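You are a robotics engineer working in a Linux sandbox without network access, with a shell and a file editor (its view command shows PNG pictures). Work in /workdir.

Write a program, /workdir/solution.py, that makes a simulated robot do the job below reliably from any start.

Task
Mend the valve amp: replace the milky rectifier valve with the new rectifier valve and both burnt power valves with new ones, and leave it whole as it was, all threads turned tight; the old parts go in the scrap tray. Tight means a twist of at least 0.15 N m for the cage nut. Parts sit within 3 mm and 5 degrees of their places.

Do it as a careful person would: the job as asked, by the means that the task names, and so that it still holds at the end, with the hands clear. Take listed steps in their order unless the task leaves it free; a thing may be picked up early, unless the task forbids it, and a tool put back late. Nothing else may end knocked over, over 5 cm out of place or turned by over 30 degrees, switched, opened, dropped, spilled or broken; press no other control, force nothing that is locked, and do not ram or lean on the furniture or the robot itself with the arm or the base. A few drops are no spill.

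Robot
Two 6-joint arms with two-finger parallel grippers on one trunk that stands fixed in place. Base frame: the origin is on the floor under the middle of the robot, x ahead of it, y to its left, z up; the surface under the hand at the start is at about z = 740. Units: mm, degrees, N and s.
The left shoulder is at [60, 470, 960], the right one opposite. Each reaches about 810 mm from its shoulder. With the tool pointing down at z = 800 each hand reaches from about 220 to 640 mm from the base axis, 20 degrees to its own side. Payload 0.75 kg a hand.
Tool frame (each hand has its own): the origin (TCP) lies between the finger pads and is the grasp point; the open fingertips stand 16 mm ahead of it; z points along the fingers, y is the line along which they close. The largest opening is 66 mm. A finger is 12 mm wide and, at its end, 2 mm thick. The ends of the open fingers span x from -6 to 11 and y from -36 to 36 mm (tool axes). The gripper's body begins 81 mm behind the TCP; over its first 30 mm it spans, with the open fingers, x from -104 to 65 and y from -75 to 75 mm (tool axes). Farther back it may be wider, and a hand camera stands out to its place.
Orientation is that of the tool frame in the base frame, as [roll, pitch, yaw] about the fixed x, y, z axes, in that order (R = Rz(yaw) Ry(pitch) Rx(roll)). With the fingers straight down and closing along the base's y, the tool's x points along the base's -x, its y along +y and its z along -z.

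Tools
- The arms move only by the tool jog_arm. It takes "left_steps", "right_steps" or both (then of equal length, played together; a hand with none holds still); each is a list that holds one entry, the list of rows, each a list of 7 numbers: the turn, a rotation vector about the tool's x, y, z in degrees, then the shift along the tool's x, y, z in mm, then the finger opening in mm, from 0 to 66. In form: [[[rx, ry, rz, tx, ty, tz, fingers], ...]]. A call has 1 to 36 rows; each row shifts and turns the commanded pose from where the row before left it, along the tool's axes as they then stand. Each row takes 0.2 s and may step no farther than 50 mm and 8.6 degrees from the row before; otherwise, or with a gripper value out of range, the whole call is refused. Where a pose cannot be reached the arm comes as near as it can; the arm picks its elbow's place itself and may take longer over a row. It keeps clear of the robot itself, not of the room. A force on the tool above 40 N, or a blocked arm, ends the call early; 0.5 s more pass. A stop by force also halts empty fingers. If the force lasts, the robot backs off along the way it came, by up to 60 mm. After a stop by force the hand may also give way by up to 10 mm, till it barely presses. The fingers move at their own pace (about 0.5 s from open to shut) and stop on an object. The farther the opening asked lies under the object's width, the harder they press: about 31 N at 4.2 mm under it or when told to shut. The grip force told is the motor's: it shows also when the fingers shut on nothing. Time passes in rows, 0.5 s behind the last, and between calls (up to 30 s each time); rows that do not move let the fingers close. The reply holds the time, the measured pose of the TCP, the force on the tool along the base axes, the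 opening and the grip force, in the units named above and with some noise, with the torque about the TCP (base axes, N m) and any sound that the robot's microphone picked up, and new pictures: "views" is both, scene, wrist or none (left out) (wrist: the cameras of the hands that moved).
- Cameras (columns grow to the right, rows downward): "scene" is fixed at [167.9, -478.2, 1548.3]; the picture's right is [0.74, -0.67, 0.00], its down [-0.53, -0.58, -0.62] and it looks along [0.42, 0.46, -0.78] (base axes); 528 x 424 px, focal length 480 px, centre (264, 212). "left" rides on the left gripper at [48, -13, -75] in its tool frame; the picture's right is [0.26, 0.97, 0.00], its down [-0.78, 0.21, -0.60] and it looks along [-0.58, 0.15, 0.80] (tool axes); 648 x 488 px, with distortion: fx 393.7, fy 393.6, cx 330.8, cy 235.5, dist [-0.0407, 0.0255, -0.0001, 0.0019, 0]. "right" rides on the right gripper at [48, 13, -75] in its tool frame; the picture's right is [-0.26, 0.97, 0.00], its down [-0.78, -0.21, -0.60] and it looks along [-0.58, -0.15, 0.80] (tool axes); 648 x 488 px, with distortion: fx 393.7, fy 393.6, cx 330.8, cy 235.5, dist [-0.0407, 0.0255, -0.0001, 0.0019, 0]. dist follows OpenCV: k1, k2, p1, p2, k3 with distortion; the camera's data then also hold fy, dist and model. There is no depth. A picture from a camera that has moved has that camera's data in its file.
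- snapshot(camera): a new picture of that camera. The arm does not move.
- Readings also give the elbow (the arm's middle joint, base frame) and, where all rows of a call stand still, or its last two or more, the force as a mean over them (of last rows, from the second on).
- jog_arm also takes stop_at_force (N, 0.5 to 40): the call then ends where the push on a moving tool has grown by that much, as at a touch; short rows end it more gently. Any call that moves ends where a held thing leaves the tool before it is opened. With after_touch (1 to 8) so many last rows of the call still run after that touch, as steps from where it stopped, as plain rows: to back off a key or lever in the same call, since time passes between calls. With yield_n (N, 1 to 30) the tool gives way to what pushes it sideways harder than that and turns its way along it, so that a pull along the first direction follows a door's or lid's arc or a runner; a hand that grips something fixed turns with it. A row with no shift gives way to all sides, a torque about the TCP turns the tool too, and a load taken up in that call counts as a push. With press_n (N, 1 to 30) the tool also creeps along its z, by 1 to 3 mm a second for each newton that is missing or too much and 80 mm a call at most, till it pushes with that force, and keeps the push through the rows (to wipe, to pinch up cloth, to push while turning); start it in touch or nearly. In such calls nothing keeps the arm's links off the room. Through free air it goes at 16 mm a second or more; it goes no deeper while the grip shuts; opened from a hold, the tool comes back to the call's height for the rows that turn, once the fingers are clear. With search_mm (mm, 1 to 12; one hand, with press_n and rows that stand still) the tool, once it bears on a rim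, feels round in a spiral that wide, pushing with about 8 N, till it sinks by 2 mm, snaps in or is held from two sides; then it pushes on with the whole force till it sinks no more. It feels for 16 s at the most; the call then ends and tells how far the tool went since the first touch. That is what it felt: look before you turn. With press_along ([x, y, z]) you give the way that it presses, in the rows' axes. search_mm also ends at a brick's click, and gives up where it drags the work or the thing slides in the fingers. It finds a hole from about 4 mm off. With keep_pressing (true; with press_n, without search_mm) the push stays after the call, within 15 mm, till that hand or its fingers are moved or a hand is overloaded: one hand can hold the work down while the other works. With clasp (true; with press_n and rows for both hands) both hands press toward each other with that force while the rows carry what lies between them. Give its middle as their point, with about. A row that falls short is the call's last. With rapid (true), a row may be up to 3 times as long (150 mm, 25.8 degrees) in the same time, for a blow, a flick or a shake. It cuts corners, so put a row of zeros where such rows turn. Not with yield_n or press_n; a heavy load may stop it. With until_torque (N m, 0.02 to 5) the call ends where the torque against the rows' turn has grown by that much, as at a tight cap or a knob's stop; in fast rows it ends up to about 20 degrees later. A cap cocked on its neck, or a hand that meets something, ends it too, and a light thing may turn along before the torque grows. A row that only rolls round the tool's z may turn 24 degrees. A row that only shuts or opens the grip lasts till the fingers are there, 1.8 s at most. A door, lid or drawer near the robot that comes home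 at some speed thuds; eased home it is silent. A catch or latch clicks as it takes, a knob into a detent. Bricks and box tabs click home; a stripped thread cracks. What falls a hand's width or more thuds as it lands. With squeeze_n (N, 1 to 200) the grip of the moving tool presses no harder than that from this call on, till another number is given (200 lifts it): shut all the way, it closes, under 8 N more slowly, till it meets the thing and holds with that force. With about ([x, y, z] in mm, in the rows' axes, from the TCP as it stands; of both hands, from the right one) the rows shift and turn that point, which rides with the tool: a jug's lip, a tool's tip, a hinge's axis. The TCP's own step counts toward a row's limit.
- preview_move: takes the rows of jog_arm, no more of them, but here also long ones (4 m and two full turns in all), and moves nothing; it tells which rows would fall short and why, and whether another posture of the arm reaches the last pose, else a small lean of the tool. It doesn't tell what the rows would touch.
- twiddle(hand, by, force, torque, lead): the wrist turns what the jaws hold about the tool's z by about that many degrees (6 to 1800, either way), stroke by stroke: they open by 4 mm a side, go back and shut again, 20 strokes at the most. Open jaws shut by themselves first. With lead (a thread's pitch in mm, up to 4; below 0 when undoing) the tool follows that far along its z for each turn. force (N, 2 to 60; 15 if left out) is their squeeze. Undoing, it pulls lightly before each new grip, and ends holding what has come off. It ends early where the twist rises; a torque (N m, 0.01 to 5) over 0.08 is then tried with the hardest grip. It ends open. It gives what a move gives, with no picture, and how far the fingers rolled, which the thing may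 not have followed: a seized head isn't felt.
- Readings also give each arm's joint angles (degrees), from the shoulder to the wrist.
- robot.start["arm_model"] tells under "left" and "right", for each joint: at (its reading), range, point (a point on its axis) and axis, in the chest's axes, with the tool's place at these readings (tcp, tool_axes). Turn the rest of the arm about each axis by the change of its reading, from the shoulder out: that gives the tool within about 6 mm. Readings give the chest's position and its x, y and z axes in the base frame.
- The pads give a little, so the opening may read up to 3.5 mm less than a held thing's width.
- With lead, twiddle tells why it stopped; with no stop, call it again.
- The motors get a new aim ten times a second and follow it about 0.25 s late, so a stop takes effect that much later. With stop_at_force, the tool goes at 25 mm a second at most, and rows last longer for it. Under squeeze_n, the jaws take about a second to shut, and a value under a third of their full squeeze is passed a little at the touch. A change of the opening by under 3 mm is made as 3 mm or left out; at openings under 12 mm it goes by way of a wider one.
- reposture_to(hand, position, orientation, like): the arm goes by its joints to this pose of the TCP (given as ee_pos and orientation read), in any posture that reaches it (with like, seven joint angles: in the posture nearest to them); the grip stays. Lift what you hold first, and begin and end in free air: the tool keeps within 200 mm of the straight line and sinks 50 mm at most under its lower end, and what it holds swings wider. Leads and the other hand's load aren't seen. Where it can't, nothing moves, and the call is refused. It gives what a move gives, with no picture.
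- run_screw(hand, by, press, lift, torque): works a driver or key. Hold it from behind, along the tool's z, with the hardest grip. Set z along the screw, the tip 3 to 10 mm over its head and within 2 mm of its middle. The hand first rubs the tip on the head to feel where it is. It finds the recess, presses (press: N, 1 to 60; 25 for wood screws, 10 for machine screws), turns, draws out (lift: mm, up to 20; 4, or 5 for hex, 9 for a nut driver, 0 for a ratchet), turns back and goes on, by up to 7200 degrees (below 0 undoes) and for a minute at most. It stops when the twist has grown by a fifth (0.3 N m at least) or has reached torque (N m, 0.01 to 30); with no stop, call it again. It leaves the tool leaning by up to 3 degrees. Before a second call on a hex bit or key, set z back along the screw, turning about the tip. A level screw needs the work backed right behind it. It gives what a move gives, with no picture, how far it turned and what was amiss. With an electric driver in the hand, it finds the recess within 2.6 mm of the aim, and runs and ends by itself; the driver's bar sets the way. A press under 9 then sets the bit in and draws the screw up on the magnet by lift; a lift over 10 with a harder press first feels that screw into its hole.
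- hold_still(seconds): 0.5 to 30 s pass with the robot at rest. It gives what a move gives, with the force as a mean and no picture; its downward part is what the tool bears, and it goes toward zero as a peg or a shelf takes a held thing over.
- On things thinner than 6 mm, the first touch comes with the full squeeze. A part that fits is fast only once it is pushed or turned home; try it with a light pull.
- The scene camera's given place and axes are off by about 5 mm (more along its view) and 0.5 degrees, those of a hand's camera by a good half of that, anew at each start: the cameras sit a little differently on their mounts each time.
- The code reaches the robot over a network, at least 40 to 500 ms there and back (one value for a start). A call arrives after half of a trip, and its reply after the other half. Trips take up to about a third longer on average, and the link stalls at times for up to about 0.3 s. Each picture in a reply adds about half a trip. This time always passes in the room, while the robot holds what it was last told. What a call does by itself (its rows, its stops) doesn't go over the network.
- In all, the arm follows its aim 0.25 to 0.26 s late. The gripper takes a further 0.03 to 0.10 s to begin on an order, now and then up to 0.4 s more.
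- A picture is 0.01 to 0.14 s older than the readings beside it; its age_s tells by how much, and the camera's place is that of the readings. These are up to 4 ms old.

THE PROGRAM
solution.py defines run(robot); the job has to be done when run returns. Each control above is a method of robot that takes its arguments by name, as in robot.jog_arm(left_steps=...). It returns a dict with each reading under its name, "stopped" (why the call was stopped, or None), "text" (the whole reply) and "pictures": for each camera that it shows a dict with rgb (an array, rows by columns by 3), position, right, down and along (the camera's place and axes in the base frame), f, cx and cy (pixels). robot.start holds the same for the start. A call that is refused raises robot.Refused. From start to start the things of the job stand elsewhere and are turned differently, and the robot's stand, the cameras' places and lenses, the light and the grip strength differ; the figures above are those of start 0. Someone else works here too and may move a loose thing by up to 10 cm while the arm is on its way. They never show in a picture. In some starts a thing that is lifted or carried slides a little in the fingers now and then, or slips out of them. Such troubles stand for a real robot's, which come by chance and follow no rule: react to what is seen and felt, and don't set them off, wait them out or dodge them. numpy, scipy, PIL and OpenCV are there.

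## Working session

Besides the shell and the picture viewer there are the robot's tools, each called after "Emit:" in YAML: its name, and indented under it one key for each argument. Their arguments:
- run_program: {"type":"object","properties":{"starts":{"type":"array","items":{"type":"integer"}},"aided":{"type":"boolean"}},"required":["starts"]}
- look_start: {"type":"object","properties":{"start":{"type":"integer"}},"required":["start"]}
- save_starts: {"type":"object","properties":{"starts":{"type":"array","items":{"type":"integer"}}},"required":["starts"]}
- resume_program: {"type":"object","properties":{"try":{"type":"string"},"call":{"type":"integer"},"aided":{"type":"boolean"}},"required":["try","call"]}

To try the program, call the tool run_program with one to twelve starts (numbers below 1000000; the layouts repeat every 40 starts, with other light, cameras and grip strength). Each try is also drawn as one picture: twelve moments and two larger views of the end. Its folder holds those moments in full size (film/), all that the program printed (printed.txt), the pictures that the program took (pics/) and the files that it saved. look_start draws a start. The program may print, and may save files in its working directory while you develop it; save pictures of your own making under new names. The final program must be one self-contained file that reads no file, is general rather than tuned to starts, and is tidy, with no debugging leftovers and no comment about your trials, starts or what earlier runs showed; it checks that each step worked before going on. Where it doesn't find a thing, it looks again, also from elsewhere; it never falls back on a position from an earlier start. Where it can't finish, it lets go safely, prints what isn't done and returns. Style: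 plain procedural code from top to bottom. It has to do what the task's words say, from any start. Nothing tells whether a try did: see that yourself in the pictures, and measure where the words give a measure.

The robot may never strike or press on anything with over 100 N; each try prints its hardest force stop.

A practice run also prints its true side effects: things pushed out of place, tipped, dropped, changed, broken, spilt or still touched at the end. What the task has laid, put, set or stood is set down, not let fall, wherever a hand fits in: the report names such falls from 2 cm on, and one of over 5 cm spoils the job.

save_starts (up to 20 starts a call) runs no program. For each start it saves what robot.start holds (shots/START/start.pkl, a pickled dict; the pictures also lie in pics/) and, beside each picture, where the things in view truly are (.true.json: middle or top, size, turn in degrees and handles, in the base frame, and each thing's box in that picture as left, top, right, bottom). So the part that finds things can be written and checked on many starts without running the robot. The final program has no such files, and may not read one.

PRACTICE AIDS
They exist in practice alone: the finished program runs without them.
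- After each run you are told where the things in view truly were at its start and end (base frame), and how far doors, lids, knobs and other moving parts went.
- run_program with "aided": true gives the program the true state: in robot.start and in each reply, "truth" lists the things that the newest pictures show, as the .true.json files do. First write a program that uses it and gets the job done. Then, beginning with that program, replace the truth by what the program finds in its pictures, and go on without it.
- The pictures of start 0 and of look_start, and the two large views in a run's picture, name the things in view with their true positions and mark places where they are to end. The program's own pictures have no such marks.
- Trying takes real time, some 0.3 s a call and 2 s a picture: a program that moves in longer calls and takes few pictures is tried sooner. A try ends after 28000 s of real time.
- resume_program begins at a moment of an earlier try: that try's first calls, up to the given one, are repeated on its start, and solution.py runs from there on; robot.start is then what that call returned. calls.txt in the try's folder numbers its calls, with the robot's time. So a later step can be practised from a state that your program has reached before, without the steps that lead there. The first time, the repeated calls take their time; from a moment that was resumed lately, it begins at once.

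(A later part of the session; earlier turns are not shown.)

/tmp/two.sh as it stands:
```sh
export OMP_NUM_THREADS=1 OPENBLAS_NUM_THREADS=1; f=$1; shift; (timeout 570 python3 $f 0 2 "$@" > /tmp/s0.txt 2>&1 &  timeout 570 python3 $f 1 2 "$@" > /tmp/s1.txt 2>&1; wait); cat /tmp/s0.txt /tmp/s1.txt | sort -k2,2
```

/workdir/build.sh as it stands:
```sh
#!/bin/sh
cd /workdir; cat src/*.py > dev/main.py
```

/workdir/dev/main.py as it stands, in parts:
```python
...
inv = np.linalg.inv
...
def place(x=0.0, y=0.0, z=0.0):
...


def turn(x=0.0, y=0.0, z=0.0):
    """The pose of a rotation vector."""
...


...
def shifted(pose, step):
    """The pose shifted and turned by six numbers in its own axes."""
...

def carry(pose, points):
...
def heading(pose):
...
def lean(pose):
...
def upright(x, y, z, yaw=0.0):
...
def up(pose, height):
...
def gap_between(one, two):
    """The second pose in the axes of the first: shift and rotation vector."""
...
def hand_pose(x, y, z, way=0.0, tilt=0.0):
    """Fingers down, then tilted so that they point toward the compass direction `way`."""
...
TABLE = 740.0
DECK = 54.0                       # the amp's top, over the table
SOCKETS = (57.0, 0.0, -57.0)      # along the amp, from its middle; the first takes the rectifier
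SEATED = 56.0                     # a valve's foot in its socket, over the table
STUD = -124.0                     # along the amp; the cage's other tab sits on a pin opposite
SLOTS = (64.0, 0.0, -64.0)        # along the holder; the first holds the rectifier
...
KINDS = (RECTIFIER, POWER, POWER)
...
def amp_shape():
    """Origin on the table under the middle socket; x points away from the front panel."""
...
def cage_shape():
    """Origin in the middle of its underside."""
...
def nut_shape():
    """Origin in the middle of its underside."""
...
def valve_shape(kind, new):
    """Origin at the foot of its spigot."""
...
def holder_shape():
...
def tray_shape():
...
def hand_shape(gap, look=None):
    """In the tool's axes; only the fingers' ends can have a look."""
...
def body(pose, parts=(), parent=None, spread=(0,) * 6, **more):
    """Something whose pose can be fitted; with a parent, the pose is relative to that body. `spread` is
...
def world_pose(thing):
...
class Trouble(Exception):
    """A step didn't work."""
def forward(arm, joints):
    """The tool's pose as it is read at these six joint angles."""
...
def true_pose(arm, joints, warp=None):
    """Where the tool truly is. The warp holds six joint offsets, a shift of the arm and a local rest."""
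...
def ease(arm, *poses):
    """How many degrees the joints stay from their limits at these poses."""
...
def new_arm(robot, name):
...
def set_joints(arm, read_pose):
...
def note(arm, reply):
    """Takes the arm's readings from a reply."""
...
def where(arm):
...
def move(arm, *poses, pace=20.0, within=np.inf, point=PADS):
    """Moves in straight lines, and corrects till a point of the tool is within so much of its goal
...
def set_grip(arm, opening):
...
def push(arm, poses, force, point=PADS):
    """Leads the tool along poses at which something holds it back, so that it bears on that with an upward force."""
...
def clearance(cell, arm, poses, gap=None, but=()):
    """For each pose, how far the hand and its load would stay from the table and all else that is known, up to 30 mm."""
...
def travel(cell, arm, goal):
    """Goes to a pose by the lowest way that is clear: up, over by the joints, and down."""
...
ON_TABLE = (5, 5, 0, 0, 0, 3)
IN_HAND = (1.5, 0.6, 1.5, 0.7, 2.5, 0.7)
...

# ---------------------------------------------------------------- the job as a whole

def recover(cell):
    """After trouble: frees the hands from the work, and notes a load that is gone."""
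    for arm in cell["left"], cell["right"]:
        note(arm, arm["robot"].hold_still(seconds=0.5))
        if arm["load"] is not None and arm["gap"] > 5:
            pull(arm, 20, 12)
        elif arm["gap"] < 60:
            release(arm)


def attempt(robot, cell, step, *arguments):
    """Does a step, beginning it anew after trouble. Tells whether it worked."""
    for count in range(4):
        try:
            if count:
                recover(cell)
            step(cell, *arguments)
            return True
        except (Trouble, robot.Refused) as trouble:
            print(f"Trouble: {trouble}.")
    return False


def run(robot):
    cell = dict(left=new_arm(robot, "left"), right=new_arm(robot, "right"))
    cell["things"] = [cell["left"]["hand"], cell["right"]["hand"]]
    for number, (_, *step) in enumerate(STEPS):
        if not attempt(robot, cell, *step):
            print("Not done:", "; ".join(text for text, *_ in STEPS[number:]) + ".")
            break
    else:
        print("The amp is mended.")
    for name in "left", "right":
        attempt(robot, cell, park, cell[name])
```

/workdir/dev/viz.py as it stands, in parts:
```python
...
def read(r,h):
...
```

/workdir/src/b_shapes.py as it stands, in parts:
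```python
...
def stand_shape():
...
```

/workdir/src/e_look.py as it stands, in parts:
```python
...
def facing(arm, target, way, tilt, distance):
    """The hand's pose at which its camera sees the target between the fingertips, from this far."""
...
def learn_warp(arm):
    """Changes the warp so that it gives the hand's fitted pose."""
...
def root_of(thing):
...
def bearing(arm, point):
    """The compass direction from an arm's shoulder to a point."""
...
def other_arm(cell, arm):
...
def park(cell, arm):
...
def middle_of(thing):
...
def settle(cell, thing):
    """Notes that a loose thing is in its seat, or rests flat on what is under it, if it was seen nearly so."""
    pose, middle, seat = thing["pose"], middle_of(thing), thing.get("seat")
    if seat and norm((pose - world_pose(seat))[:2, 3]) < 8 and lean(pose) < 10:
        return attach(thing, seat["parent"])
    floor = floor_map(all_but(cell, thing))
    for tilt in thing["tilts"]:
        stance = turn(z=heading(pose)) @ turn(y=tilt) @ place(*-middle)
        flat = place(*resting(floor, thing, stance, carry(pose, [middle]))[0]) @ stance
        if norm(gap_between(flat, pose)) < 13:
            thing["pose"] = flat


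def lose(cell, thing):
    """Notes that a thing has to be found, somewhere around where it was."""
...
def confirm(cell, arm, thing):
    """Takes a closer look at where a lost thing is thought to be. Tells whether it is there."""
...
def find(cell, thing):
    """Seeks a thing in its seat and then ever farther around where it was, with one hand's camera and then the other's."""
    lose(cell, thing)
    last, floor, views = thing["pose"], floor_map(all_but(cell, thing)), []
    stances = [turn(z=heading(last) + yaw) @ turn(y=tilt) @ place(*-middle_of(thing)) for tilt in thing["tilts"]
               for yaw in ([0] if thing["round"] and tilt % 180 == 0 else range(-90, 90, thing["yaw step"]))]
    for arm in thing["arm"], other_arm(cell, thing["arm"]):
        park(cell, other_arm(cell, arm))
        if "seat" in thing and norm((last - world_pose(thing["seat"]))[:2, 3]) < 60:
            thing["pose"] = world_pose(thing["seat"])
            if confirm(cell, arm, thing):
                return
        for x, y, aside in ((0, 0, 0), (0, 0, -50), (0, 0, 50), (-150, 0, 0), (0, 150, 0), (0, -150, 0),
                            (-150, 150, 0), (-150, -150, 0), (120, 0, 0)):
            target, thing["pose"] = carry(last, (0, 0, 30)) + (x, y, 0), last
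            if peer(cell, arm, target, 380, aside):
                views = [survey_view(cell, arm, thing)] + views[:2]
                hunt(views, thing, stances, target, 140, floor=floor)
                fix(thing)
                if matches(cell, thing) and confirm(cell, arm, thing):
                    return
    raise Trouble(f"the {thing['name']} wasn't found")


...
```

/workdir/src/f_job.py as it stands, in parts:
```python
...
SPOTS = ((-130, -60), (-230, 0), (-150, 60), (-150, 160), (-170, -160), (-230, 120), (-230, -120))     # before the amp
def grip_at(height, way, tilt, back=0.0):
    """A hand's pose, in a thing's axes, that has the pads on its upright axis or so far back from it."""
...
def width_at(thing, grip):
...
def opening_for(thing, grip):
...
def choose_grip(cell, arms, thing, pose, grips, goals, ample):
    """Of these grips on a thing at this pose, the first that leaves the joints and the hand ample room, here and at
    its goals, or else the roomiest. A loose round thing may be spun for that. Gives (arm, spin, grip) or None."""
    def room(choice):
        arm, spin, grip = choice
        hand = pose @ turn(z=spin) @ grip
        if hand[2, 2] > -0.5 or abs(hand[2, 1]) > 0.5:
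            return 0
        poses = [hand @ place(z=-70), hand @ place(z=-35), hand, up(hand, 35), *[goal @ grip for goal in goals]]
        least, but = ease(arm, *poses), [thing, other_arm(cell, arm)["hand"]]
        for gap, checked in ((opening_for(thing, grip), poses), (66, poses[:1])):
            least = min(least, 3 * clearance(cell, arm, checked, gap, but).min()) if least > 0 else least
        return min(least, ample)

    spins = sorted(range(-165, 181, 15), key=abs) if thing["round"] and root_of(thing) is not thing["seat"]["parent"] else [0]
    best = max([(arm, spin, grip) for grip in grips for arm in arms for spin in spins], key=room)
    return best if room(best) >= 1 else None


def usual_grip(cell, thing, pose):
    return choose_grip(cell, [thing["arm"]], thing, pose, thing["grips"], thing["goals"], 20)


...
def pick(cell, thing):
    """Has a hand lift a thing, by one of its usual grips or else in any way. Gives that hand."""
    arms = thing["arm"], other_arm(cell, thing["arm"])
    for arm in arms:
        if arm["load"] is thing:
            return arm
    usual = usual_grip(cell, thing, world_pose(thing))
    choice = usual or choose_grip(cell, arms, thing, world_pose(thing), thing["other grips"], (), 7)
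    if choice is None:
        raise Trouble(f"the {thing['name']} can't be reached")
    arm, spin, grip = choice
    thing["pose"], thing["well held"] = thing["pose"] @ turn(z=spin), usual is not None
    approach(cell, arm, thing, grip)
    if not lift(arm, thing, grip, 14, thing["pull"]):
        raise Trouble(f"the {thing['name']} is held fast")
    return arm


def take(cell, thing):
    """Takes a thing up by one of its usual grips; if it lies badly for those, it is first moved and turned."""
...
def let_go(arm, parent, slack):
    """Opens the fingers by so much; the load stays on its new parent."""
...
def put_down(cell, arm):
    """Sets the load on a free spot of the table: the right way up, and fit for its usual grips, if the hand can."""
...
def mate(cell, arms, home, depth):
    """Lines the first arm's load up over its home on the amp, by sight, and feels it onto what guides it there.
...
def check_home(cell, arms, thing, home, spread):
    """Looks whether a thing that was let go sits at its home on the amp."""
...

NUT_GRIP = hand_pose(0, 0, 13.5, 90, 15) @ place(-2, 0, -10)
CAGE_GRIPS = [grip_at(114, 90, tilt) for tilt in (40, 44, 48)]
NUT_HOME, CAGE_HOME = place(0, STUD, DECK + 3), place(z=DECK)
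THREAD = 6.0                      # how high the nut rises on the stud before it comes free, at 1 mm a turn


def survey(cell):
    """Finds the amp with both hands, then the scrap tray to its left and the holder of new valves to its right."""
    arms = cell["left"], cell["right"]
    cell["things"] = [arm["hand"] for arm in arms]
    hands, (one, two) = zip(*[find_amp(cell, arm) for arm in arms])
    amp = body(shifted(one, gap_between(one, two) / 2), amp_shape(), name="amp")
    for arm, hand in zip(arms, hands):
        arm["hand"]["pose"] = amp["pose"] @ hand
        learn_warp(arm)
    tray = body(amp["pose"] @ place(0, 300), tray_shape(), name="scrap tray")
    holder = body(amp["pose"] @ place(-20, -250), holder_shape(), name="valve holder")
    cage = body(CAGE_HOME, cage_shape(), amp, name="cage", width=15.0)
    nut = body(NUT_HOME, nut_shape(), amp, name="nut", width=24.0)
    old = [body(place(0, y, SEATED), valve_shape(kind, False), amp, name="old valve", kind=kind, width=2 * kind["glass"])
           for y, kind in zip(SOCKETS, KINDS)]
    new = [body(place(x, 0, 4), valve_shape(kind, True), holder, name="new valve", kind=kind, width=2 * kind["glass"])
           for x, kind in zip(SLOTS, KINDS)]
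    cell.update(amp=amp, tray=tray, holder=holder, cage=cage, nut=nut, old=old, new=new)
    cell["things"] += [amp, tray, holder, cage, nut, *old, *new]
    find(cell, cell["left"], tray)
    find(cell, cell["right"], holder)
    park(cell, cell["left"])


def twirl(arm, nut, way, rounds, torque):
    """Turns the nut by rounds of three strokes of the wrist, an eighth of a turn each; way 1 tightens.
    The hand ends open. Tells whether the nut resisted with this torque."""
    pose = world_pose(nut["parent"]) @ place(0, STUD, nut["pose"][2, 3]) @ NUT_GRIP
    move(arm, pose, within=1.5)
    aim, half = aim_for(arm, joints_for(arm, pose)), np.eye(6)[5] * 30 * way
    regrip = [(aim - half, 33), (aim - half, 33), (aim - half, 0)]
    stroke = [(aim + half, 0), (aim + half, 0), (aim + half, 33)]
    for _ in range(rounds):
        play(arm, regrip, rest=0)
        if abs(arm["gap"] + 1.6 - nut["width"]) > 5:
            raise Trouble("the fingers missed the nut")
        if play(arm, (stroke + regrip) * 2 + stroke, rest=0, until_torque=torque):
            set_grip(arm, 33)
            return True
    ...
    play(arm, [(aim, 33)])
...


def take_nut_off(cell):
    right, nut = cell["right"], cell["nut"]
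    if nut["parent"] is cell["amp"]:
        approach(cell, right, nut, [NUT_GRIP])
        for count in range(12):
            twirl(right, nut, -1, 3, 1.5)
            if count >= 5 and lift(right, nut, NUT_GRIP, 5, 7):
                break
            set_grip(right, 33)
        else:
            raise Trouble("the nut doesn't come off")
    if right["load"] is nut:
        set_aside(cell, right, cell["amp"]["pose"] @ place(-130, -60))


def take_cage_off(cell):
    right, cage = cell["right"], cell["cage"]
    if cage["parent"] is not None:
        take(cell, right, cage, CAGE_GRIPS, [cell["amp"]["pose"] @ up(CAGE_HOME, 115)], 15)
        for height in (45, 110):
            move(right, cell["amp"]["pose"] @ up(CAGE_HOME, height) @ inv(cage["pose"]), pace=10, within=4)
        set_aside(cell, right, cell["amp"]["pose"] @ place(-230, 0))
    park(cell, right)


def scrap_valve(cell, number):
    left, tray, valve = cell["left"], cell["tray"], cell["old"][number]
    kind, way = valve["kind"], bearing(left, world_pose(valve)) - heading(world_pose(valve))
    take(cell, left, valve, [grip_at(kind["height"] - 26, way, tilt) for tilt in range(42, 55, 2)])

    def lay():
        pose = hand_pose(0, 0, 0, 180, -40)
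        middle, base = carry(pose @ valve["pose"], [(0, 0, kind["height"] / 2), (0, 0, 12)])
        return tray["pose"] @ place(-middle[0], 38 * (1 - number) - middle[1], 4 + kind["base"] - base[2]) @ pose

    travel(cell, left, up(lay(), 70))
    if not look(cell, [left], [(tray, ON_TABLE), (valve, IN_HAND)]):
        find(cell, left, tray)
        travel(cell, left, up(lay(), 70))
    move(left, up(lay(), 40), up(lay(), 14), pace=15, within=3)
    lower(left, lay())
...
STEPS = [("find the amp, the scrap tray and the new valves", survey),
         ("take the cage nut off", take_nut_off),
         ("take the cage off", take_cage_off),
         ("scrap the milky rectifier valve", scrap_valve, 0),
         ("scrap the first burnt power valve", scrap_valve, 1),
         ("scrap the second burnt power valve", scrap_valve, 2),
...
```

```bash
cd /workdir; python3 - <<'EOF'
def sub(f,a,b):
    s=open(f).read(); assert s.count(a)==1,(f,a,s.count(a)); open(f,'w').write(s.replace(a,b))
f='src/f_job.py'
sub(f,'''thing["round"] and root_of(thing) is not thing["seat"]["parent"] else''','''thing["round"] and thing["parent"] is not thing["seat"]["parent"] else''')
s=open(f).read()
i=s.index('NUT_GRIP = '); j=s.index('def twirl(')
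s=s[:i]+'''NUT_GRIP = hand_pose(0, 0, 13.5, 90, 15) @ place(-2, 0, -10)
NUT_HOME, CAGE_HOME = place(0, STUD, DECK + 3), place(z=DECK)
THREAD = 6.0                      # how high the nut rises on the stud before it comes free, at 1 mm a turn


def loose_thing(name, arm, pose, parts, parent=None, round=False, tilts=(0,), yaw_step=5, **more):
    """A thing that an arm looks after. It rests at these tilts, the right one first; with a parent, it is in its seat.
    One that is handled also has: its widths along x and y, its usual grips, the goals that those must reach,
    other grips, the pull that it may take, and the spot where it is best put down."""
    seat = None if parent is None else body(pose, parent=parent)
    return body(pose, parts, parent, name=name, arm=arm, seat=seat, round=round, tilts=tilts, yaw_step=yaw_step, **more)


def valve_thing(name, arm, pose, parent, kind, grips, goals=()):
    others = [grip_at(kind["height"] - depth, 0, side * tilt)
              for depth in (32, 20) for tilt in (90, 70, 110, 50, 130, 30) for side in (1, -1)]
    return loose_thing(name, arm, pose, valve_shape(kind, name == "new valve"), parent, True, (93, -93, 0), 10, kind=kind,
                       widths=[2 * kind["glass"]] * 2, grips=[grip_at(kind["height"] - 26, *grip) for grip in grips],
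                       goals=goals, other_grips=others, pull=32, spot=SPOTS[2])


def list_things(cell, amp):
    """Notes the things of the job; the tray and the holder are as yet only guessed, to the amp's left and right."""
    left, right = cell["left"], cell["right"]
    tray = loose_thing("scrap tray", left, amp["pose"] @ place(0, 300), tray_shape())
    holder = loose_thing("valve holder", right, amp["pose"] @ place(-20, -250), holder_shape())
    cage = loose_thing("cage", right, CAGE_HOME, cage_shape(), amp, False, (0, 90, -90), 8, widths=(15, 60),
                       grips=[grip_at(114, 90, tilt) for tilt in (40, 44, 48)],
                       goals=[amp["pose"] @ up(CAGE_HOME, height) for height in (0, 115)],
                       other_grips=[grip_at(114, way, tilt) for tilt in (0, 20, -20, 40, -40) for way in (90, -90)]
                       + [grip_at(111, way, tilt) for tilt in (45, -45) for way in (0, 180)], pull=15, spot=SPOTS[1])
    nut = loose_thing("nut", right, NUT_HOME, nut_shape(), amp, True, (0, 90, -90, 180), 20, widths=(24, 24),
                      grips=[NUT_GRIP], goals=(), pull=15, spot=SPOTS[0],
                      other_grips=[grip_at(12 if tilt <= 90 else 8, 0, side * tilt, 2)
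                                   for tilt in (45, 135, 25, 65, 115, 155, 0, 90, 180) for side in (1, -1)])
    old, new = [], []
    for y, x, kind in zip(SOCKETS, SLOTS, KINDS):
        home = place(0, y, SEATED)
        way = bearing(left, carry(amp["pose"], home[:3, 3])) - heading(amp["pose"])
        old.append(valve_thing("old valve", left, home @ turn(z=way), amp, kind, [(0, tilt) for tilt in range(42, 55, 2)]))
        new.append(valve_thing("new valve", right, place(x, 0, 4), holder, kind,
                               [(way, tilt) for way in (66, 24, 60, 45) for tilt in (30, 24, 36, 18, 12, 48, 54)],
                               [amp["pose"] @ up(home, height) for height in (0, 60)]))
    cell.update(amp=amp, tray=tray, holder=holder, cage=cage, nut=nut, old=old, new=new)
    cell["things"] += [amp, tray, holder, cage, nut, *old, *new]


def survey(cell):
    """Finds the amp with both hands, then the scrap tray and the holder of new valves."""
    arms = cell["left"], cell["right"]
    if "amp" not in cell:
        hands, (one, two) = zip(*[find_amp(cell, arm) for arm in arms])
        amp = body(shifted(one, gap_between(one, two) / 2), amp_shape(), name="amp")
        for arm, hand in zip(arms, hands):
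            arm["hand"]["pose"] = amp["pose"] @ hand
            learn_warp(arm)
        list_things(cell, amp)
    find(cell, cell["tray"])
    find(cell, cell["holder"])


'''+s[j:]
s=s.replace('nut["width"]','nut["widths"][0]').replace('thing["other grips"]','thing["other_grips"]').replace('thing["well held"]','thing["well_held"]')
i=s.index('def take_nut_off('); j=s.index('STEPS = ')
s=s[:i]+'''def take_nut_off(cell):
    right, nut = cell["right"], cell["nut"]
    if nut["parent"] is cell["amp"]:
        approach(cell, right, nut, NUT_GRIP)
        for count in range(12):
            twirl(right, nut, -1, 3, 1.5)
            if count >= 5 and lift(right, nut, NUT_GRIP, 5, 7):
                break
            set_grip(right, 33)
        else:
            raise Trouble("the nut doesn't come off")
    put_down(cell, pick(cell, nut))


def take_cage_off(cell):
    amp, cage = cell["amp"], cell["cage"]
    arm = pick(cell, cage)
    for height in (45, 110):
        over = amp["pose"] @ up(CAGE_HOME, height)
        x, y, z = (over - world_pose(cage))[:3, 3]
        if np.hypot(x, y) < 20 and z > 0:
            move(arm, over @ inv(cage["pose"]), pace=10, within=4)
    put_down(cell, arm)


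def scrap_valve(cell, number):
    left, tray, valve = cell["left"], cell["tray"], cell["old"][number]
    take(cell, valve)

    def lay():
        pose = hand_pose(0, 0, 0, 180, -40)
        middle, base = carry(pose @ valve["pose"], [middle_of(valve), (0, 0, 12)])
        return tray["pose"] @ place(-middle[0], 38 * (1 - number) - middle[1], 4 + valve["kind"]["base"] - base[2]) @ pose

    travel(cell, left, up(lay(), 70))
    if not look(cell, [left], [(tray, ON_TABLE), (valve, IN_HAND)]):
        lose(cell, tray)
        raise Trouble("the scrap tray isn't where it was")
    move(left, up(lay(), 40), up(lay(), 14), pace=15, within=3)
    lower(left, lay())
    let_go(left, None, 9)
    move(left, up(where(left), 60), pace=15)
    set_grip(left, 66)
    move(left, up(where(left), 50))
    if not look(cell, [left], [(valve, (8, 8, 4, 8, 8, 0)), (tray, ON_TABLE)]):
        find(cell, valve)
    if np.abs(carry(inv(tray["pose"]) @ world_pose(valve), middle_of(valve))).max() > 65:
        raise Trouble("an old valve isn't in the scrap tray")


def fit_valve(cell, number):
    left, right, amp, valve = cell["left"], cell["right"], cell["amp"], cell["new"][number]
    home = place(0, SOCKETS[number], SEATED)
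    take(cell, valve)
    travel(cell, right, amp["pose"] @ up(home, 40) @ inv(valve["pose"]))
    travel(cell, left, facing(left, carry(amp["pose"] @ home, (0, 0, 25)), -50, 15, 280))
    goal = mate(cell, [right, left], home, 12)
    right["heard"] = ""
    for force in range(6, 43, 4):
        push(right, [goal], -force)
        if "snap" in right["heard"] or right["force"][2] > 30:
            break
    release(right, amp)
    check_home(cell, [right, left], valve, home, (1, 1, 3, 2, 2, 0))


def put_cage_on(cell):
    left, right, amp, cage = cell["left"], cell["right"], cell["amp"], cell["cage"]
    take(cell, cage)
    travel(cell, right, amp["pose"] @ up(CAGE_HOME, 112) @ inv(cage["pose"]))
    travel(cell, left, facing(left, carry(amp["pose"], (0, 50, 110)), -35, 15, 330))
    for height in (105, 60):
        look(cell, [right, left], [(cage, IN_HAND)])
        move(right, amp["pose"] @ up(CAGE_HOME, height) @ inv(cage["pose"]), pace=10, within=2.5)
    lower(right, mate(cell, [right, left], CAGE_HOME, 14))
    release(right, amp)
    check_home(cell, [right, left], cage, CAGE_HOME, (2, 2, 3, 2, 2, 1))


def put_nut_on(cell):
    right, amp, nut = cell["right"], cell["amp"], cell["nut"]
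    take(cell, nut)
    travel(cell, right, amp["pose"] @ up(NUT_HOME, 40) @ inv(nut["pose"]))
    push(right, [up(mate(cell, [right], NUT_HOME, 12.5), THREAD - 1)], -3)
    release(right, amp)
    check_home(cell, [right], nut, up(NUT_HOME, THREAD), (1.5, 1.5, 2, 1, 1, 0))


def tighten_nut(cell):
    """Runs the nut down till it is seen to be down and resists more twist than the job asks for, three times over."""
    right, nut = cell["right"], cell["nut"]
    if nut["parent"] is not cell["amp"]:
        put_nut_on(cell)
    approach(cell, right, nut, NUT_GRIP)
    for _ in range(10):
        firm = all(twirl(right, nut, 1, rounds, 0.2) for rounds in (3, 1, 1))
        nut["pose"] = place(0, STUD, nut["pose"][2, 3])
        look(cell, [right], [(nut, (0, 0, 1.5, 0, 0, 0))])
        if firm and nut["pose"][2, 3] < NUT_HOME[2, 3] + 1.8:
            return release(right)
    raise Trouble("the nut doesn't come tight")


'''+s[j:]
open(f,'w').write(s)

f='src/e_look.py'
sub(f,'thing["yaw step"]','thing["yaw_step"]')
sub(f,'thing.get("seat")','thing["seat"]')
sub(f,'if "seat" in thing and','if thing["seat"] and')

open('src/g_run.py','w').write('''

# ---------------------------------------------------------------- the job as a whole

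def recover(cell):
    """After trouble: frees the hands from the work, and finds what is lost."""
    for arm in cell["left"], cell["right"]:
        note(arm, arm["robot"].hold_still(seconds=0.5))
        load = arm["load"]
        if load is not None and arm["gap"] > 5:
            pull(arm, 20, 12)
        elif arm["gap"] < 60 or where(arm)[2, 3] < TABLE + 220:
            if load is not None:
                lose(cell, load)
            release(arm)
    if cell["lost"] is not None:
        find(cell, cell["lost"])


def attempt(robot, cell, step, *arguments):
    """Does a step, beginning it anew after trouble. Tells whether it worked."""
    for count in range(7):
        try:
            if count:
                recover(cell)
            step(cell, *arguments)
            return True
        except (Trouble, robot.Refused) as trouble:
            print(f"Trouble: {trouble}.")
    return False


def withdraw(cell, arm):
    """Sets down what a hand still holds, and takes the hand away from the work."""
    cell["lost"] = None
    if arm["load"] is not None:
        put_down(cell, arm)
    park(cell, arm)


def run(robot):
    left, right = new_arm(robot, "left"), new_arm(robot, "right")
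    cell = dict(left=left, right=right, lost=None, things=[left["hand"], right["hand"], body(np.eye(4), stand_shape())])
    for number, (_, *step) in enumerate(STEPS):
        if not attempt(robot, cell, *step):
            print("Not done:", "; ".join(text for text, *_ in STEPS[number:]) + ".")
            break
    else:
        print("The amp is mended.")
    for arm in sorted((left, right), key=lambda arm: arm["load"] is not None):
        attempt(robot, cell, withdraw, arm)
''')
EOF
./build.sh; cat > dev/dry.py <<'EOF'
"""kinematic dry run of the job: ideal arms, looks always succeed"""
import sys,pickle,time,json,glob; sys.path.insert(0,'/workdir/dev')
import main as m; from main import *
np.set_printoptions(precision=0,suppress=True,linewidth=200)
def holder_of(s):
    for f in glob.glob(f'/workdir/shots/{s}/pics/*.true.json'):
        j=json.load(open(f)); j=j if isinstance(j,list) else j.get('things',j)
        for t in j:
            if t['name']=='valve holder': return upright(*t['centre'][:2],740,t['yaw']+90)
    return upright(545,-307,740,-6)
LOG=[]; CELL=[None]; CHECK=False; WIDTH={'left':0,'right':0}
def play(arm,steps,rest=2,**k):
    f=sys._getframe(1); n=[]
    while f and f.f_code.co_filename.endswith('main.py'): n.append(f.f_code.co_name); f=f.f_back
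    poses=[true_pose(arm,j) for j,_ in steps]
    c=clearance(CELL[0],arm,poses).min() if CHECK else 0
    set_joints(arm,forward(arm,steps[-1][0])); arm['aim']=forward(arm,steps[-1][0]); arm['grip']=steps[-1][1]
    arm['gap']=max(steps[-1][1],WIDTH[arm['name']]); arm['hand']['parts']=hand_shape(arm['gap']); arm['force']=np.zeros(3); arm['heard']='snap'
    LOG.append(f"{arm['name'][0]} {'<'.join(x for x in n if x!='follow')} n={len(steps)} top={max(p[2,3] for p in poses):.0f} {where(arm)[:3,3]} q{arm['joints']} c={c:.0f}")
def look(cell,arms,loose=(),*a,**k):
    for t in cell['things']: t['match'],t['seen']=1,100
    return True
def find(cell,t):
    t['pose']=HOLDER[0] if t is cell['holder'] else TRAY[0]
    park(cell,other_arm(cell,t['arm'])); assert confirm(cell,t['arm'],t)
_lift=m.lift
def lift(arm,t,g,*a): WIDTH[arm['name']]=width_at(t,g)-1.6; return _lift(arm,t,g,*a)
def pull(arm,h,most): move(arm,up(where(arm),h)); return True
def lower(arm,pose,most=15): move(arm,pose)
def find_amp(cell,arm):
    travel(cell, arm, facing(arm, (520, 0, TABLE + 40), -30 * arm["side"], 8, 450))
    return inv(place(501,-50,740))@where(arm),place(501,-50,740)
m.play=play; m.look=look; m.lift=lift; m.pull=pull; m.lower=lower; m.learn_lag=lambda *a:None; m.find_amp=find_amp; m.learn_warp=lambda a:None; m.find=find
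m.push=lambda arm,poses,f,p=None: move(arm,up(poses[-1],-3))
m.twirl=lambda arm,nut,way,r,t: (move(arm,world_pose(nut)@NUT_GRIP),way>0)[1]
_ap=m.approach; GR=[]
def approach(cell,arm,t,g):
    P=world_pose(t)@g
    GR.append(f"{arm['name'][0]}.{t['name'][:3]} {heading(g):.0f}/{180-lean(g):.0f}:{ease(arm,P,P@place(z=-70),*[x@g for x in t['goals'] if t.get('well_held')]):.0f}/{clearance(cell,arm,[P],opening_for(t,g),[t])[0]:.0f}"); return _ap(cell,arm,t,g)
m.approach=approach
_rel=m.release
def release(arm,parent=None):
    t=arm['load']
    if t is not None and parent is None: GR.append(f"down@{world_pose(t)[:2,3]}/{lean(world_pose(t)):.0f}")
    _rel(arm,parent)
m.release=release
HOLDER=[None]; TRAY=[place(537,230,740)]
def dry(start,rng=None,after=None,steps=None):
    class R: pass
    r=R(); r.start=pickle.load(open(f'/workdir/shots/{start}/start.pkl','rb'))
    arms=new_arm(r,'left'),new_arm(r,'right')
    cell=CELL[0]=dict(left=arms[0],right=arms[1],lost=None,things=[a['hand'] for a in arms]+[body(np.eye(4),stand_shape())]); LOG.clear(); GR.clear(); HOLDER[0]=holder_of(start)
    for a in arms:
        a['lag']*=0
        if rng is not None: a['warp'][:9]=rng.normal(size=9)*[1.5,.8,1,3.5,2,2.5,12,10,3]; set_joints(a,forward(a,a['joints']))
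    for k,(text,step,*args) in enumerate(STEPS[:steps]):
        try:
            step(cell,*args)
            if after: after(cell,k)
        except Trouble as t: return f'{text}: {t} | '+LOG[-1]
if __name__=='__main__':
    for s in range(int(sys.argv[1]),40,int(sys.argv[2])):
        t=time.time(); print(s,holder_of(s)[:2,3],round(heading(holder_of(s))),dry(s,np.random.default_rng(s),steps=11),*(GR if s<2 else GR[7:]),f'{time.time()-t:.0f}s',flush=True)
EOF
sh /tmp/two.sh dev/dry.py
```

```text
0 [ 484. -302.] 13 None r.nut 90/15:26/8 down@[ 371. -109.]/0 r.cag 90/40:21/23 down@[271. -48.]/0 l.old -0/42:14/21 l.old -0/42:19/21 l.old -0/48:11/30 r.new 45/36:22/7 r.new 45/24:24/8 r.new 66/30:31/30 r.cag 90/48:20/29 r.nut 90/15:30/6 12s
1 [ 462. -297.] -2 None r.nut 90/15:30/8 down@[ 371. -109.]/0 r.cag 90/40:29/23 down@[271. -48.]/0 l.old -0/42:12/21 l.old -0/42:18/21 l.old -0/48:9/30 r.new 66/30:21/8 r.new 66/18:22/8 r.new 66/18:20/30 r.cag 90/48:19/29 r.nut 90/15:28/6 11s
10 [ 490. -285.] 21 None r.new 45/36:23/7 r.new 45/24:24/8 r.new 66/30:32/30 r.cag 90/48:21/29 r.nut 90/15:30/6 12s
11 [ 424. -280.] -10 None r.new 60/24:20/10 r.new 66/18:20/8 r.new 66/12:21/30 r.cag 90/48:20/27 r.nut 90/15:27/6 12s
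12 [ 465. -268.] -15 None r.new 66/24:21/10 r.new 66/18:20/8 r.new 66/12:22/30 r.cag 90/48:18/26 r.nut 90/15:24/6 11s
13 [ 509. -263.] 3 None r.new 45/30:20/10 r.new 60/18:20/8 r.new 66/30:22/30 r.cag 90/48:18/25 r.nut 90/15:28/6 12s
14 [ 507. -277.] 4 None r.new 66/30:21/8 r.new 66/18:22/8 r.new 66/18:22/30 r.cag 90/48:13/27 r.nut 90/15:23/6 11s
15 [ 536. -294.] 8 None r.new 66/30:24/8 r.new 66/18:25/8 r.new 66/30:27/30 r.cag 90/48:18/27 r.nut 90/15:25/6 12s
16 [ 532. -264.] -7 None r.new 66/30:22/8 r.new 66/18:23/8 r.new 66/18:23/30 r.cag 90/48:17/27 r.nut 90/15:25/6 12s
17 [ 506. -275.] -17 None r.new 66/30:19/8 r.new 66/18:20/8 r.new 66/12:24/30 r.cag 90/48:17/27 r.nut 90/15:24/6 12s
18 [ 455. -292.] 15 None r.new 66/30:22/8 r.new 66/18:23/8 r.new 66/30:29/30 r.cag 90/48:20/27 r.nut 90/15:27/6 12s
19 [ 516. -309.] 1 None r.new 45/30:20/10 r.new 66/18:20/8 r.new 66/30:24/30 r.cag 90/48:19/27 r.nut 90/15:29/6 12s
2 [ 466. -304.] 5 None r.new 66/30:21/8 r.new 66/18:22/8 r.new 66/30:25/30 r.cag 90/48:21/27 r.nut 90/15:30/6 12s
20 [ 455. -275.] -5 None r.new 66/36:22/7 r.new 60/18:20/8 r.new 66/18:22/30 r.cag 90/44:21/23 r.nut 90/15:31/6 12s
21 [ 545. -307.] -6 None r.new 66/30:25/8 r.new 66/18:26/8 r.new 66/30:24/30 r.cag 90/44:20/21 r.nut 90/15:28/6 12s
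22 [ 499. -316.] -3 None r.new 66/36:21/7 r.new 45/18:20/12 r.new 66/24:20/30 r.cag 90/48:17/26 r.nut 90/15:28/6 11s
23 [ 460. -318.] 2 None r.new 66/36:22/7 r.new 60/18:20/8 r.new 66/36:21/30 r.cag 90/48:16/30 r.nut 90/15:26/6 12s
24 [ 547. -273.] 15 None r.new 45/30:20/10 r.new 24/24:23/15 r.new 66/30:32/30 r.cag 90/48:20/27 r.nut 90/15:30/6 12s
25 [ 481. -299.] 14 None r.new 66/30:24/8 r.new 66/18:25/8 r.new 66/30:29/30 r.cag 90/48:19/27 r.nut 90/15:26/6 12s
26 [ 417. -295.] -2 None r.new 60/30:20/7 r.new 66/18:20/8 r.new 66/12:22/30 r.cag 90/48:18/28 r.nut 90/15:28/6 12s
27 [ 434. -283.] 19 None r.new 45/36:20/7 r.new 45/24:21/8 r.new 66/30:30/30 r.cag 90/48:22/27 r.nut 90/15:29/6 12s
28 [ 538. -285.] -22 None r.new 66/36:21/7 r.new 24/24:23/15 r.new 66/18:27/30 r.cag 90/44:20/22 r.nut 90/15:31/6 11s
29 [ 488. -275.] 15 None r.new 45/36:22/7 r.new 24/24:20/15 r.new 66/30:32/30 r.cag 90/40:20/21 r.nut 90/15:30/6 12s
3 [ 445. -279.] 11 None r.new 60/30:21/7 r.new 66/18:21/8 r.new 66/30:26/30 r.cag 90/48:21/29 r.nut 90/15:30/6 12s
30 [ 545. -307.] -6 None r.new 66/30:22/8 r.new 66/18:23/8 r.new 66/30:21/30 r.cag 90/48:20/28 r.nut 90/15:26/6 12s
31 [ 469. -316.] 3 None r.new 45/30:20/10 r.new 45/18:21/12 r.new 66/30:23/30 r.cag 90/48:20/27 r.nut 90/15:29/6 12s
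32 [ 530. -270.] 12 None r.new 60/30:21/7 r.new 66/18:21/8 r.new 66/30:29/30 r.cag 90/48:18/27 r.nut 90/15:27/6 12s
33 [ 446. -299.] 4 None r.new 66/36:21/7 r.new 45/18:20/12 r.new 66/30:22/30 r.cag 90/48:21/27 r.nut 90/15:30/6 11s
34 [ 502. -273.] 8 None r.new 45/30:20/10 r.new 45/24:25/8 r.new 66/30:29/30 r.cag 90/48:22/27 r.nut 90/15:31/6 12s
35 [ 443. -298.] 19 None r.new 45/36:22/7 r.new 45/24:22/8 r.new 66/30:30/30 r.cag 90/48:19/27 r.nut 90/15:29/6 12s
36 [ 483. -263.] 12 None r.new 45/36:23/7 r.new 45/24:24/8 r.new 66/30:30/30 r.cag 90/44:20/22 r.nut 90/15:32/6 12s
37 [ 523. -267.] 12 None r.new 45/36:22/7 r.new 45/24:23/8 r.new 66/30:31/30 r.cag 90/48:20/26 r.nut 90/15:29/6 13s
38 [ 555. -296.] -10 None r.new 66/36:20/7 r.new 24/24:22/15 r.new 66/24:24/30 r.cag 90/48:19/26 r.nut 90/15:31/6 12s
39 [ 474. -255.] -1 None r.new 66/30:22/8 r.new 66/18:23/8 r.new 66/30:20/30 r.cag 90/40:21/20 r.nut 90/15:30/6 12s
4 [ 438. -305.] 2 None r.new 66/30:21/8 r.new 66/18:22/8 r.new 66/12:20/30 r.cag 90/48:15/27 r.nut 90/15:25/6 12s
5 [ 515. -292.] 8 None r.new 45/36:22/7 r.new 45/24:23/8 r.new 66/30:27/30 r.cag 90/48:18/28 r.nut 90/15:28/6 12s
6 [ 458. -283.] 5 None r.new 66/30:24/8 r.new 66/18:25/8 r.new 66/36:21/30 r.cag 90/48:18/27 r.nut 90/15:24/6 12s
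7 [ 474. -297.] -2 None r.new 60/30:20/7 r.new 66/18:20/8 r.new 66/36:20/30 r.cag 90/48:19/28 r.nut 90/15:30/6 12s
8 [ 545. -307.] -6 None r.new 66/30:21/8 r.new 66/18:22/8 r.new 66/18:24/30 r.cag 90/48:16/29 r.nut 90/15:24/6 12s
9 [ 450. -285.] -10 None r.new 66/30:16/8 r.new 66/18:17/8 r.new 66/12:17/30 r.cag 90/48:14/27 r.nut 90/15:23/6 11s
```

```bash
cd /workdir; python3 - <<'EOF'
def sub(f,a,b):
    s=open(f).read(); assert s.count(a)==1,(f,a,s.count(a)); open(f,'w').write(s.replace(a,b))
f='src/f_job.py'
sub(f,'3 * clearance(cell, arm, checked','2 * clearance(cell, arm, checked')
sub(f,'thing["goals"], 20)','thing["goals"], 13)')
sub(f,'thing["other_grips"], (), 7)','thing["other_grips"], (), 5)')
sub(f,'(66, 24, 60, 45)','(66, 24, 45)')
EOF
./build.sh; sh /tmp/two.sh dev/dry.py | awk '{$2="";$3="";$4=""; print}' | cut -c1-150 | sed 's/r.nut.*//' | sort -n
```

```text
0    13 None 
1    -2 None 
2    5 None r.new 66/30:21/8 r.new 66/24:26/7 r.new 66/30:25/30 r.cag 90/40:19/21 
3    11 None r.new 66/30:20/8 r.new 66/24:25/7 r.new 66/30:26/30 r.cag 90/40:19/21 
4    2 None r.new 66/30:21/8 r.new 66/24:19/7 r.new 66/30:14/30 r.cag 90/48:15/27 
5    8 None r.new 66/30:16/8 r.new 66/24:21/7 r.new 66/30:27/30 r.cag 90/40:16/20 
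6    5 None r.new 66/30:24/8 r.new 66/24:24/7 r.new 66/30:19/30 r.cag 90/40:14/20 
7    -2 None r.new 66/30:19/8 r.new 66/24:25/7 r.new 66/30:18/30 r.cag 90/40:17/21 
8    -6 None r.new 66/30:21/8 r.new 66/24:26/7 r.new 66/30:17/30 r.cag 90/44:13/23 
9    -10 None r.new 66/30:16/8 r.new 66/18:17/8 r.new 66/12:17/30 r.cag 90/48:14/27 
10    21 None r.new 66/30:17/8 r.new 66/24:22/7 r.new 66/30:32/30 r.cag 90/40:19/20 
11    -10 None r.new 66/30:20/8 r.new 66/24:15/7 r.new 66/18:14/30 r.cag 90/40:16/19 
12    -15 None r.new 66/30:17/8 r.new 66/24:14/7 r.new 66/18:14/30 r.cag 90/40:14/20 
13    3 None r.new 66/30:19/8 r.new 66/24:24/7 r.new 66/30:22/30 r.cag 90/40:16/19 
14    4 None r.new 66/30:21/8 r.new 66/24:26/7 r.new 66/30:18/30 r.cag 90/48:13/27 
15    8 None r.new 66/30:24/8 r.new 66/24:28/7 r.new 66/30:27/30 r.cag 90/40:14/21 
16    -7 None r.new 66/30:22/8 r.new 66/24:25/7 r.new 66/30:14/30 r.cag 90/40:14/19 
17    -17 None r.new 66/30:19/8 r.new 66/24:17/7 r.new 66/18:17/30 r.cag 90/40:14/21 
18    15 None r.new 66/30:22/8 r.new 66/24:27/7 r.new 66/30:29/30 r.cag 90/40:17/19 
19    1 None r.new 66/30:19/8 r.new 66/24:24/7 r.new 66/30:24/30 r.cag 90/40:17/18 
20    -5 None r.new 66/30:19/8 r.new 66/24:24/7 r.new 66/30:16/30 r.cag 90/40:20/20 
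21    -6 None r.new 66/30:25/8 r.new 66/24:30/7 r.new 66/30:24/30 r.cag 90/40:19/19 
22    -3 None r.new 66/30:18/8 r.new 66/24:23/7 r.new 66/30:19/30 r.cag 90/40:15/20 
23    2 None r.new 66/30:18/8 r.new 66/24:23/7 r.new 66/30:18/30 r.cag 90/40:14/21 
24    15 None r.new 66/30:18/8 r.new 66/24:24/7 r.new 66/30:32/30 r.cag 90/40:17/21 
25    14 None r.new 66/30:24/8 r.new 66/24:29/7 r.new 66/30:29/30 r.cag 90/40:16/19 
26    -2 None r.new 66/30:19/8 r.new 66/24:19/7 r.new 66/30:13/30 r.cag 90/40:16/20 
27    19 None r.new 66/30:14/8 r.new 66/24:19/7 r.new 66/30:30/30 r.cag 90/40:14/19 
28    -22 None r.new 66/30:17/8 r.new 66/24:23/7 r.new 66/24:19/30 r.cag 90/40:20/21 
29    15 None r.new 66/30:16/8 r.new 66/24:22/7 r.new 66/30:32/30 r.cag 90/40:20/21 
30    -6 None r.new 66/30:22/8 r.new 66/24:27/7 r.new 66/30:21/30 r.cag 90/40:16/20 
31    3 None r.new 66/30:18/8 r.new 66/24:23/7 r.new 66/30:23/30 r.cag 90/40:17/21 
32    12 None r.new 66/30:20/8 r.new 66/24:25/7 r.new 66/30:29/30 r.cag 90/40:15/20 
33    4 None r.new 66/30:18/8 r.new 66/24:23/7 r.new 66/30:22/30 r.cag 90/40:19/21 
34    8 None r.new 66/30:18/8 r.new 66/24:23/7 r.new 66/30:29/30 r.cag 90/40:19/19 
35    19 None r.new 66/30:16/8 r.new 66/24:21/7 r.new 66/30:30/30 r.cag 90/40:17/19 
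36    12 None r.new 66/30:17/8 r.new 66/24:23/7 r.new 66/30:30/30 r.cag 90/40:19/19 
37    12 None r.new 66/30:16/8 r.new 66/24:21/7 r.new 66/30:31/30 r.cag 90/40:17/20 
38    -10 None r.new 66/30:14/8 r.new 66/24:22/7 r.new 66/30:20/30 r.cag 90/40:16/19 
39    -1 None r.new 66/30:22/8 r.new 66/24:26/7 r.new 66/30:20/30 r.cag 90/40:21/20 
```

```bash
cd /workdir; cat > dev/grasp.py <<'EOF'
"""dry rescue of the sampled falls"""
import sys,pickle,time; sys.path.insert(0,'/workdir/dev')
import dry, drops, main as m; from main import *
T=pickle.load(open('/workdir/dev/truefit3.pkl','rb'))
D=sorted(drops.load(),key=lambda r:r['name'])
for r in D[int(sys.argv[1])::int(sys.argv[2])]:
    if len(sys.argv)>3 and not any(w in r['file']+r['name'] for w in sys.argv[3:]): continue
    start=int(r['file'].split('/')[0][9:]); k=int(r['file'][-5]); t0=time.time()
    assert dry.dry(start,None,steps=k+1) is None
    cell=dry.CELL[0]; n=r['name']; thing=cell[n] if n in cell else cell[n[:3]][int(n[3])]
    dry.GR.clear()
    P=inv(r['W'])@T[r['file']]
    if thing['round']:
        z=P[:3,2]; P=place(*P[:3,3])@turn(z=np.degrees(np.arctan2(z[1],z[0])))@turn(y=lean(P))
    thing.update(pose=P,parent=None); settle(cell,thing)
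    for a in 'left','right': park(cell,cell[a])
    txt=f"{n} {r['file'][9:-4]} {carry(thing['pose'] if thing['parent'] is None else world_pose(thing),middle_of(thing))} {heading(P):.0f}/{lean(P):.0f}"
    res=''
    try:
        step=STEPS[k+1]; step[1](cell,*step[2:])
        if n=='nut': dry.GR.append('|'); take_cage_off(cell); take(cell,thing)
    except Trouble as e: res=f'TROUBLE {e}'
    print('x',txt,res,*[g for g in dry.GR if not(n=='nut' and ('cag' in g or '271' in g))],f'{time.time()-t0:.0f}s',flush=True)
EOF
sh /tmp/two.sh dev/grasp.py
```

```text
x cage 13/drop_8 [503.3 -54.4 861.3] -1/3  r.cag 90/40:27/30 9s
x cage 14/drop_8 [301.4 -12.7 800. ] 1/0  r.cag 90/40:20/30 10s
x cage 15/drop_8 [279.  -39.3 800. ] 1/0  r.cag 90/40:18/30 11s
x cage 16/drop_8 [289.6  39.6 769.1] -176/91 TROUBLE the cage can't be reached 10s
x cage 17/drop_8 [262.4 -57.  800. ] -1/0  r.cag 90/40:15/30 10s
x cage 2/drop_8 [359.5 -34.9 800.5] 1/0  r.cag 90/40:26/30 10s
x cage 3/drop_8 [266.  -49.2 800. ] 0/0  r.cag 90/40:16/30 10s
x cage 4/drop_8 [ 278.5 -118.   769.1] 21/91 TROUBLE the cage can't be reached 9s
x new0 14/drop_5 [565.6 -42.3 811.6] -64/92  l.new -0/130:2/2 down@[351.  160.8]/93 l.new -0/90:31/3 down@[319.8 164. ]/93 r.new 66/54:4/-1 14s
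x new0 15/drop_5 [ 541.5 -216.9  757.6] 176/93 TROUBLE the new valve can't be reached 7s
x new0 16/drop_5 [ 599.7 -269.8  795.1] -54/0  r.new 66/30:18/20 8s
x new0 17/drop_5 [ 572.  -292.6  795.5] -10/0  r.new 66/30:20/14 7s
x new0 4/drop_5 [ 507.9 -303.6  795.2] -122/0  r.new 66/30:20/11 8s
x new1 14/drop_6 [ 474.5 -220.8  755.4] 158/94 TROUBLE the new valve can't be reached 9s
x new1 15/drop_6 [ 541.5 -292.6  791. ] -4/1  r.new 66/30:28/7 9s
x new1 16/drop_6 [ 551.6 -268.9  771.6] 99/92  r.new -0/90:19/7 down@[ 304.1 -256.6]/93 r.new 24/54:13/2 13s
x new1 2/drop_6 [ 559.2 -247.   755.4] 11/94  r.new -0/110:22/5 down@[ 331.  -272.9]/93 r.new -0/90:32/7 down@[ 304.1 -256.6]/93 r.new 24/54:13/2 17s
x new1 3/drop_6 [ 463.9 -218.   759.4] 171/94 TROUBLE the new valve can't be reached 9s
x new1 4/drop_6 [ 445.7 -306.6  790.5] -40/1  r.new 66/18:17/22 8s
x new2 13/drop_7 [ 482.8 -307.7  764.7] -94/115  r.new -0/90:33/7 down@[ 304.1 -256.6]/93 r.new 24/54:9/2 13s
x new2 14/drop_7 [ 515.3 -267.8  771.6] 6/92  r.new -0/90:23/7 down@[ 304.1 -256.6]/93 r.new 24/54:9/2 12s
x new2 16/drop_7 [ 547.2 -107.   813.2] 40/98  r.new -0/110:18/6 down@[ 331.  -260.9]/93 r.new -0/90:33/7 down@[ 304.1 -256.6]/93 r.new 24/54:9/2 17s
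x new2 17/drop_7 [ 537.  -181.4  809.4] -46/93  r.new -0/110:19/6 down@[ 331.  -260.9]/93 r.new -0/90:33/7 down@[ 304.1 -256.6]/93 r.new 24/54:9/2 18s
x new2 2/drop_7 [ 518.6 -218.9  755.4] 12/93 TROUBLE the new valve can't be reached 9s
x new2 3/drop_7 [ 395.2 -288.1  791.2] -48/2  r.new 66/30:19/30 17s
x nut 13/drop_0 [ 539.  -148.   803.6] 12/180 TROUBLE the nut can't be turned the right way r.nut -0/155:22/1 down@[ 372.  -111.7]/113 | r.nut -0/135:15/3 down@[ 331.  -213.4]/90 r.nut -0/135:16/4 down@[ 331.  -213.4]/90 r.nut -0/135:16/4 down@[ 331.  -213.4]/90 r.nut -0/135:16/4 down@[ 331.  -213.4]/90 16s
x nut 14/drop_0 [ 374.2 -110.5  749. ] -58/1  r.nut 90/15:22/6 down@[ 371.  -109.3]/0 | r.nut 90/15:29/6 4s
x nut 15/drop_0 [ 284.3 -317.6  752. ] -84/90  r.nut -0/45:27/4 down@[ 371.  -105.4]/0 | r.nut 90/15:20/6 5s
x nut 16/drop_0 [ 532.9 -149.4  803. ] -28/180 TROUBLE the nut can't be turned the right way r.nut -0/155:21/1 down@[ 372.  -111.7]/113 | r.nut -0/135:15/3 down@[ 331.  -213.4]/90 r.nut -0/135:16/4 down@[ 331.  -213.4]/90 r.nut -0/135:16/4 down@[ 331.  -213.4]/90 r.nut -0/135:16/4 down@[ 331.  -213.4]/90 16s
x nut 17/drop_0 [ 540.  -148.5  803. ] 3/180 TROUBLE the nut can't be turned the right way r.nut -0/180:12/1 down@[ 371.  -113.5]/180 | r.nut -0/180:27/4 down@[ 372.7 -113. ]/180 r.nut -0/180:27/3 down@[ 372.7 -113. ]/180 r.nut -0/180:27/3 down@[ 372.7 -113. ]/180 r.nut -0/180:27/3 down@[ 372.7 -113. ]/180 18s
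x nut 2/drop_0 [ 491.3 -162.1  805.9] -47/0  r.nut 90/15:29/5 down@[ 371.  -109.3]/0 | r.nut 90/15:29/6 5s
x nut 3/drop_0 [ 500.4 -173.9  812.3] -12/2  r.nut 90/15:30/11 down@[ 371.  -109.3]/0 | r.nut 90/15:29/6 4s
x nut 4/drop_0 [ 369.8 -108.6  749. ] -68/2  r.nut 90/15:24/6 down@[ 371.  -109.3]/0 | r.nut 90/15:29/6 4s
x old0 13/drop_2 [531.5  34.2 811.6] -58/92  l.old -0/110:7/1 down@[351.  162.7]/93 l.old -0/90:31/3 down@[351.   47.7]/93 l.old -0/48:27/8 14s
x old0 14/drop_2 [548.3  56.5 811.6] -69/91 TROUBLE the old valve can't be reached 4s
x old0 15/drop_2 [658.7 132.6 757.3] 29/91 TROUBLE the old valve can't be reached 4s
x old0 16/drop_2 [556.1 276.3 761.6] -174/93  l.old -0/70:25/1 down@[351.   33.2]/93 l.old -0/48:26/8 10s
x old0 17/drop_2 [480.  123.  757.6] 7/92 TROUBLE the old valve can't be reached 5s
x old0 2/drop_2 [562.8 122.4 757.6] 6/93 TROUBLE the old valve can't be reached 5s
x old0 3/drop_2 [551.9 283.7 761.6] -178/93 TROUBLE the old valve can't be reached 5s
x old0 4/drop_2 [501.2   6.9 848.4] -43/0  l.old -0/42:14/19 5s
x old1 15/drop_3 [560.1 281.7 758.3] -174/93 TROUBLE the old valve can't be reached 6s
x old1 16/drop_3 [556.1  -8.4 809.4] 6/94 TROUBLE the old valve can't be turned the right way r.old -0/130:5/4 down@[ 331.  -257.9]/93 r.old -0/90:34/7 down@[ 331.  -263.8]/93 r.old -0/90:33/7 down@[ 331.  -263.8]/93 r.old -0/90:33/7 down@[ 331.  -263.8]/93 15s
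x old1 3/drop_3 [536.2  52.7 809.4] 76/91  l.old -0/42:13/1 6s
x old1 4/drop_3 [548.9 -18.1 809.4] -146/93 TROUBLE the old valve can't be turned the right way r.old -0/70:8/6 down@[ 287.8 -185.1]/93 r.old -0/90:32/7 down@[ 331.  -263.8]/93 r.old -0/90:33/7 down@[ 331.  -263.8]/93 r.old -0/90:33/7 down@[ 331.  -263.8]/93 14s
x old2 13/drop_4 [616.8 127.7 755.4] -11/93 TROUBLE the old valve can't be reached 6s
x old2 14/drop_4 [545.5 -89.2 809.4] -19/92 TROUBLE the old valve can't be turned the right way r.old -0/110:7/6 down@[ 331.  -260.9]/93 r.old -0/90:33/7 down@[ 331.  -263.8]/93 r.old -0/90:33/7 down@[ 331.  -263.8]/93 r.old -0/90:33/7 down@[ 331.  -263.8]/93 14s
x old2 15/drop_4 [569.5 240.  758.9] 140/92 TROUBLE the old valve can't be reached 6s
x old2 16/drop_4 [509.3 119.  754.9] -165/94 TROUBLE the old valve can't be reached 6s
x old2 17/drop_4 [537.9  30.2 809.4] -105/92 TROUBLE the old valve can't be turned the right way r.old -0/50:9/3 down@[ 331.  -157.2]/93 r.old -0/90:27/7 down@[ 331.  -263.8]/93 r.old -0/90:33/7 down@[ 331.  -263.8]/93 r.old -0/90:33/7 down@[ 331.  -263.8]/93 14s
x old2 2/drop_4 [ 542.7 -146.7  809.4] -40/93 TROUBLE the old valve can't be turned the right way r.old -0/110:14/6 down@[ 331.  -260.9]/93 r.old -0/90:33/7 down@[ 331.  -263.8]/93 r.old -0/90:33/7 down@[ 331.  -263.8]/93 r.old -0/90:33/7 down@[ 331.  -263.8]/93 14s
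x old2 3/drop_4 [523.1  59.8 809.4] 79/94  l.old -0/52:12/1 7s
```

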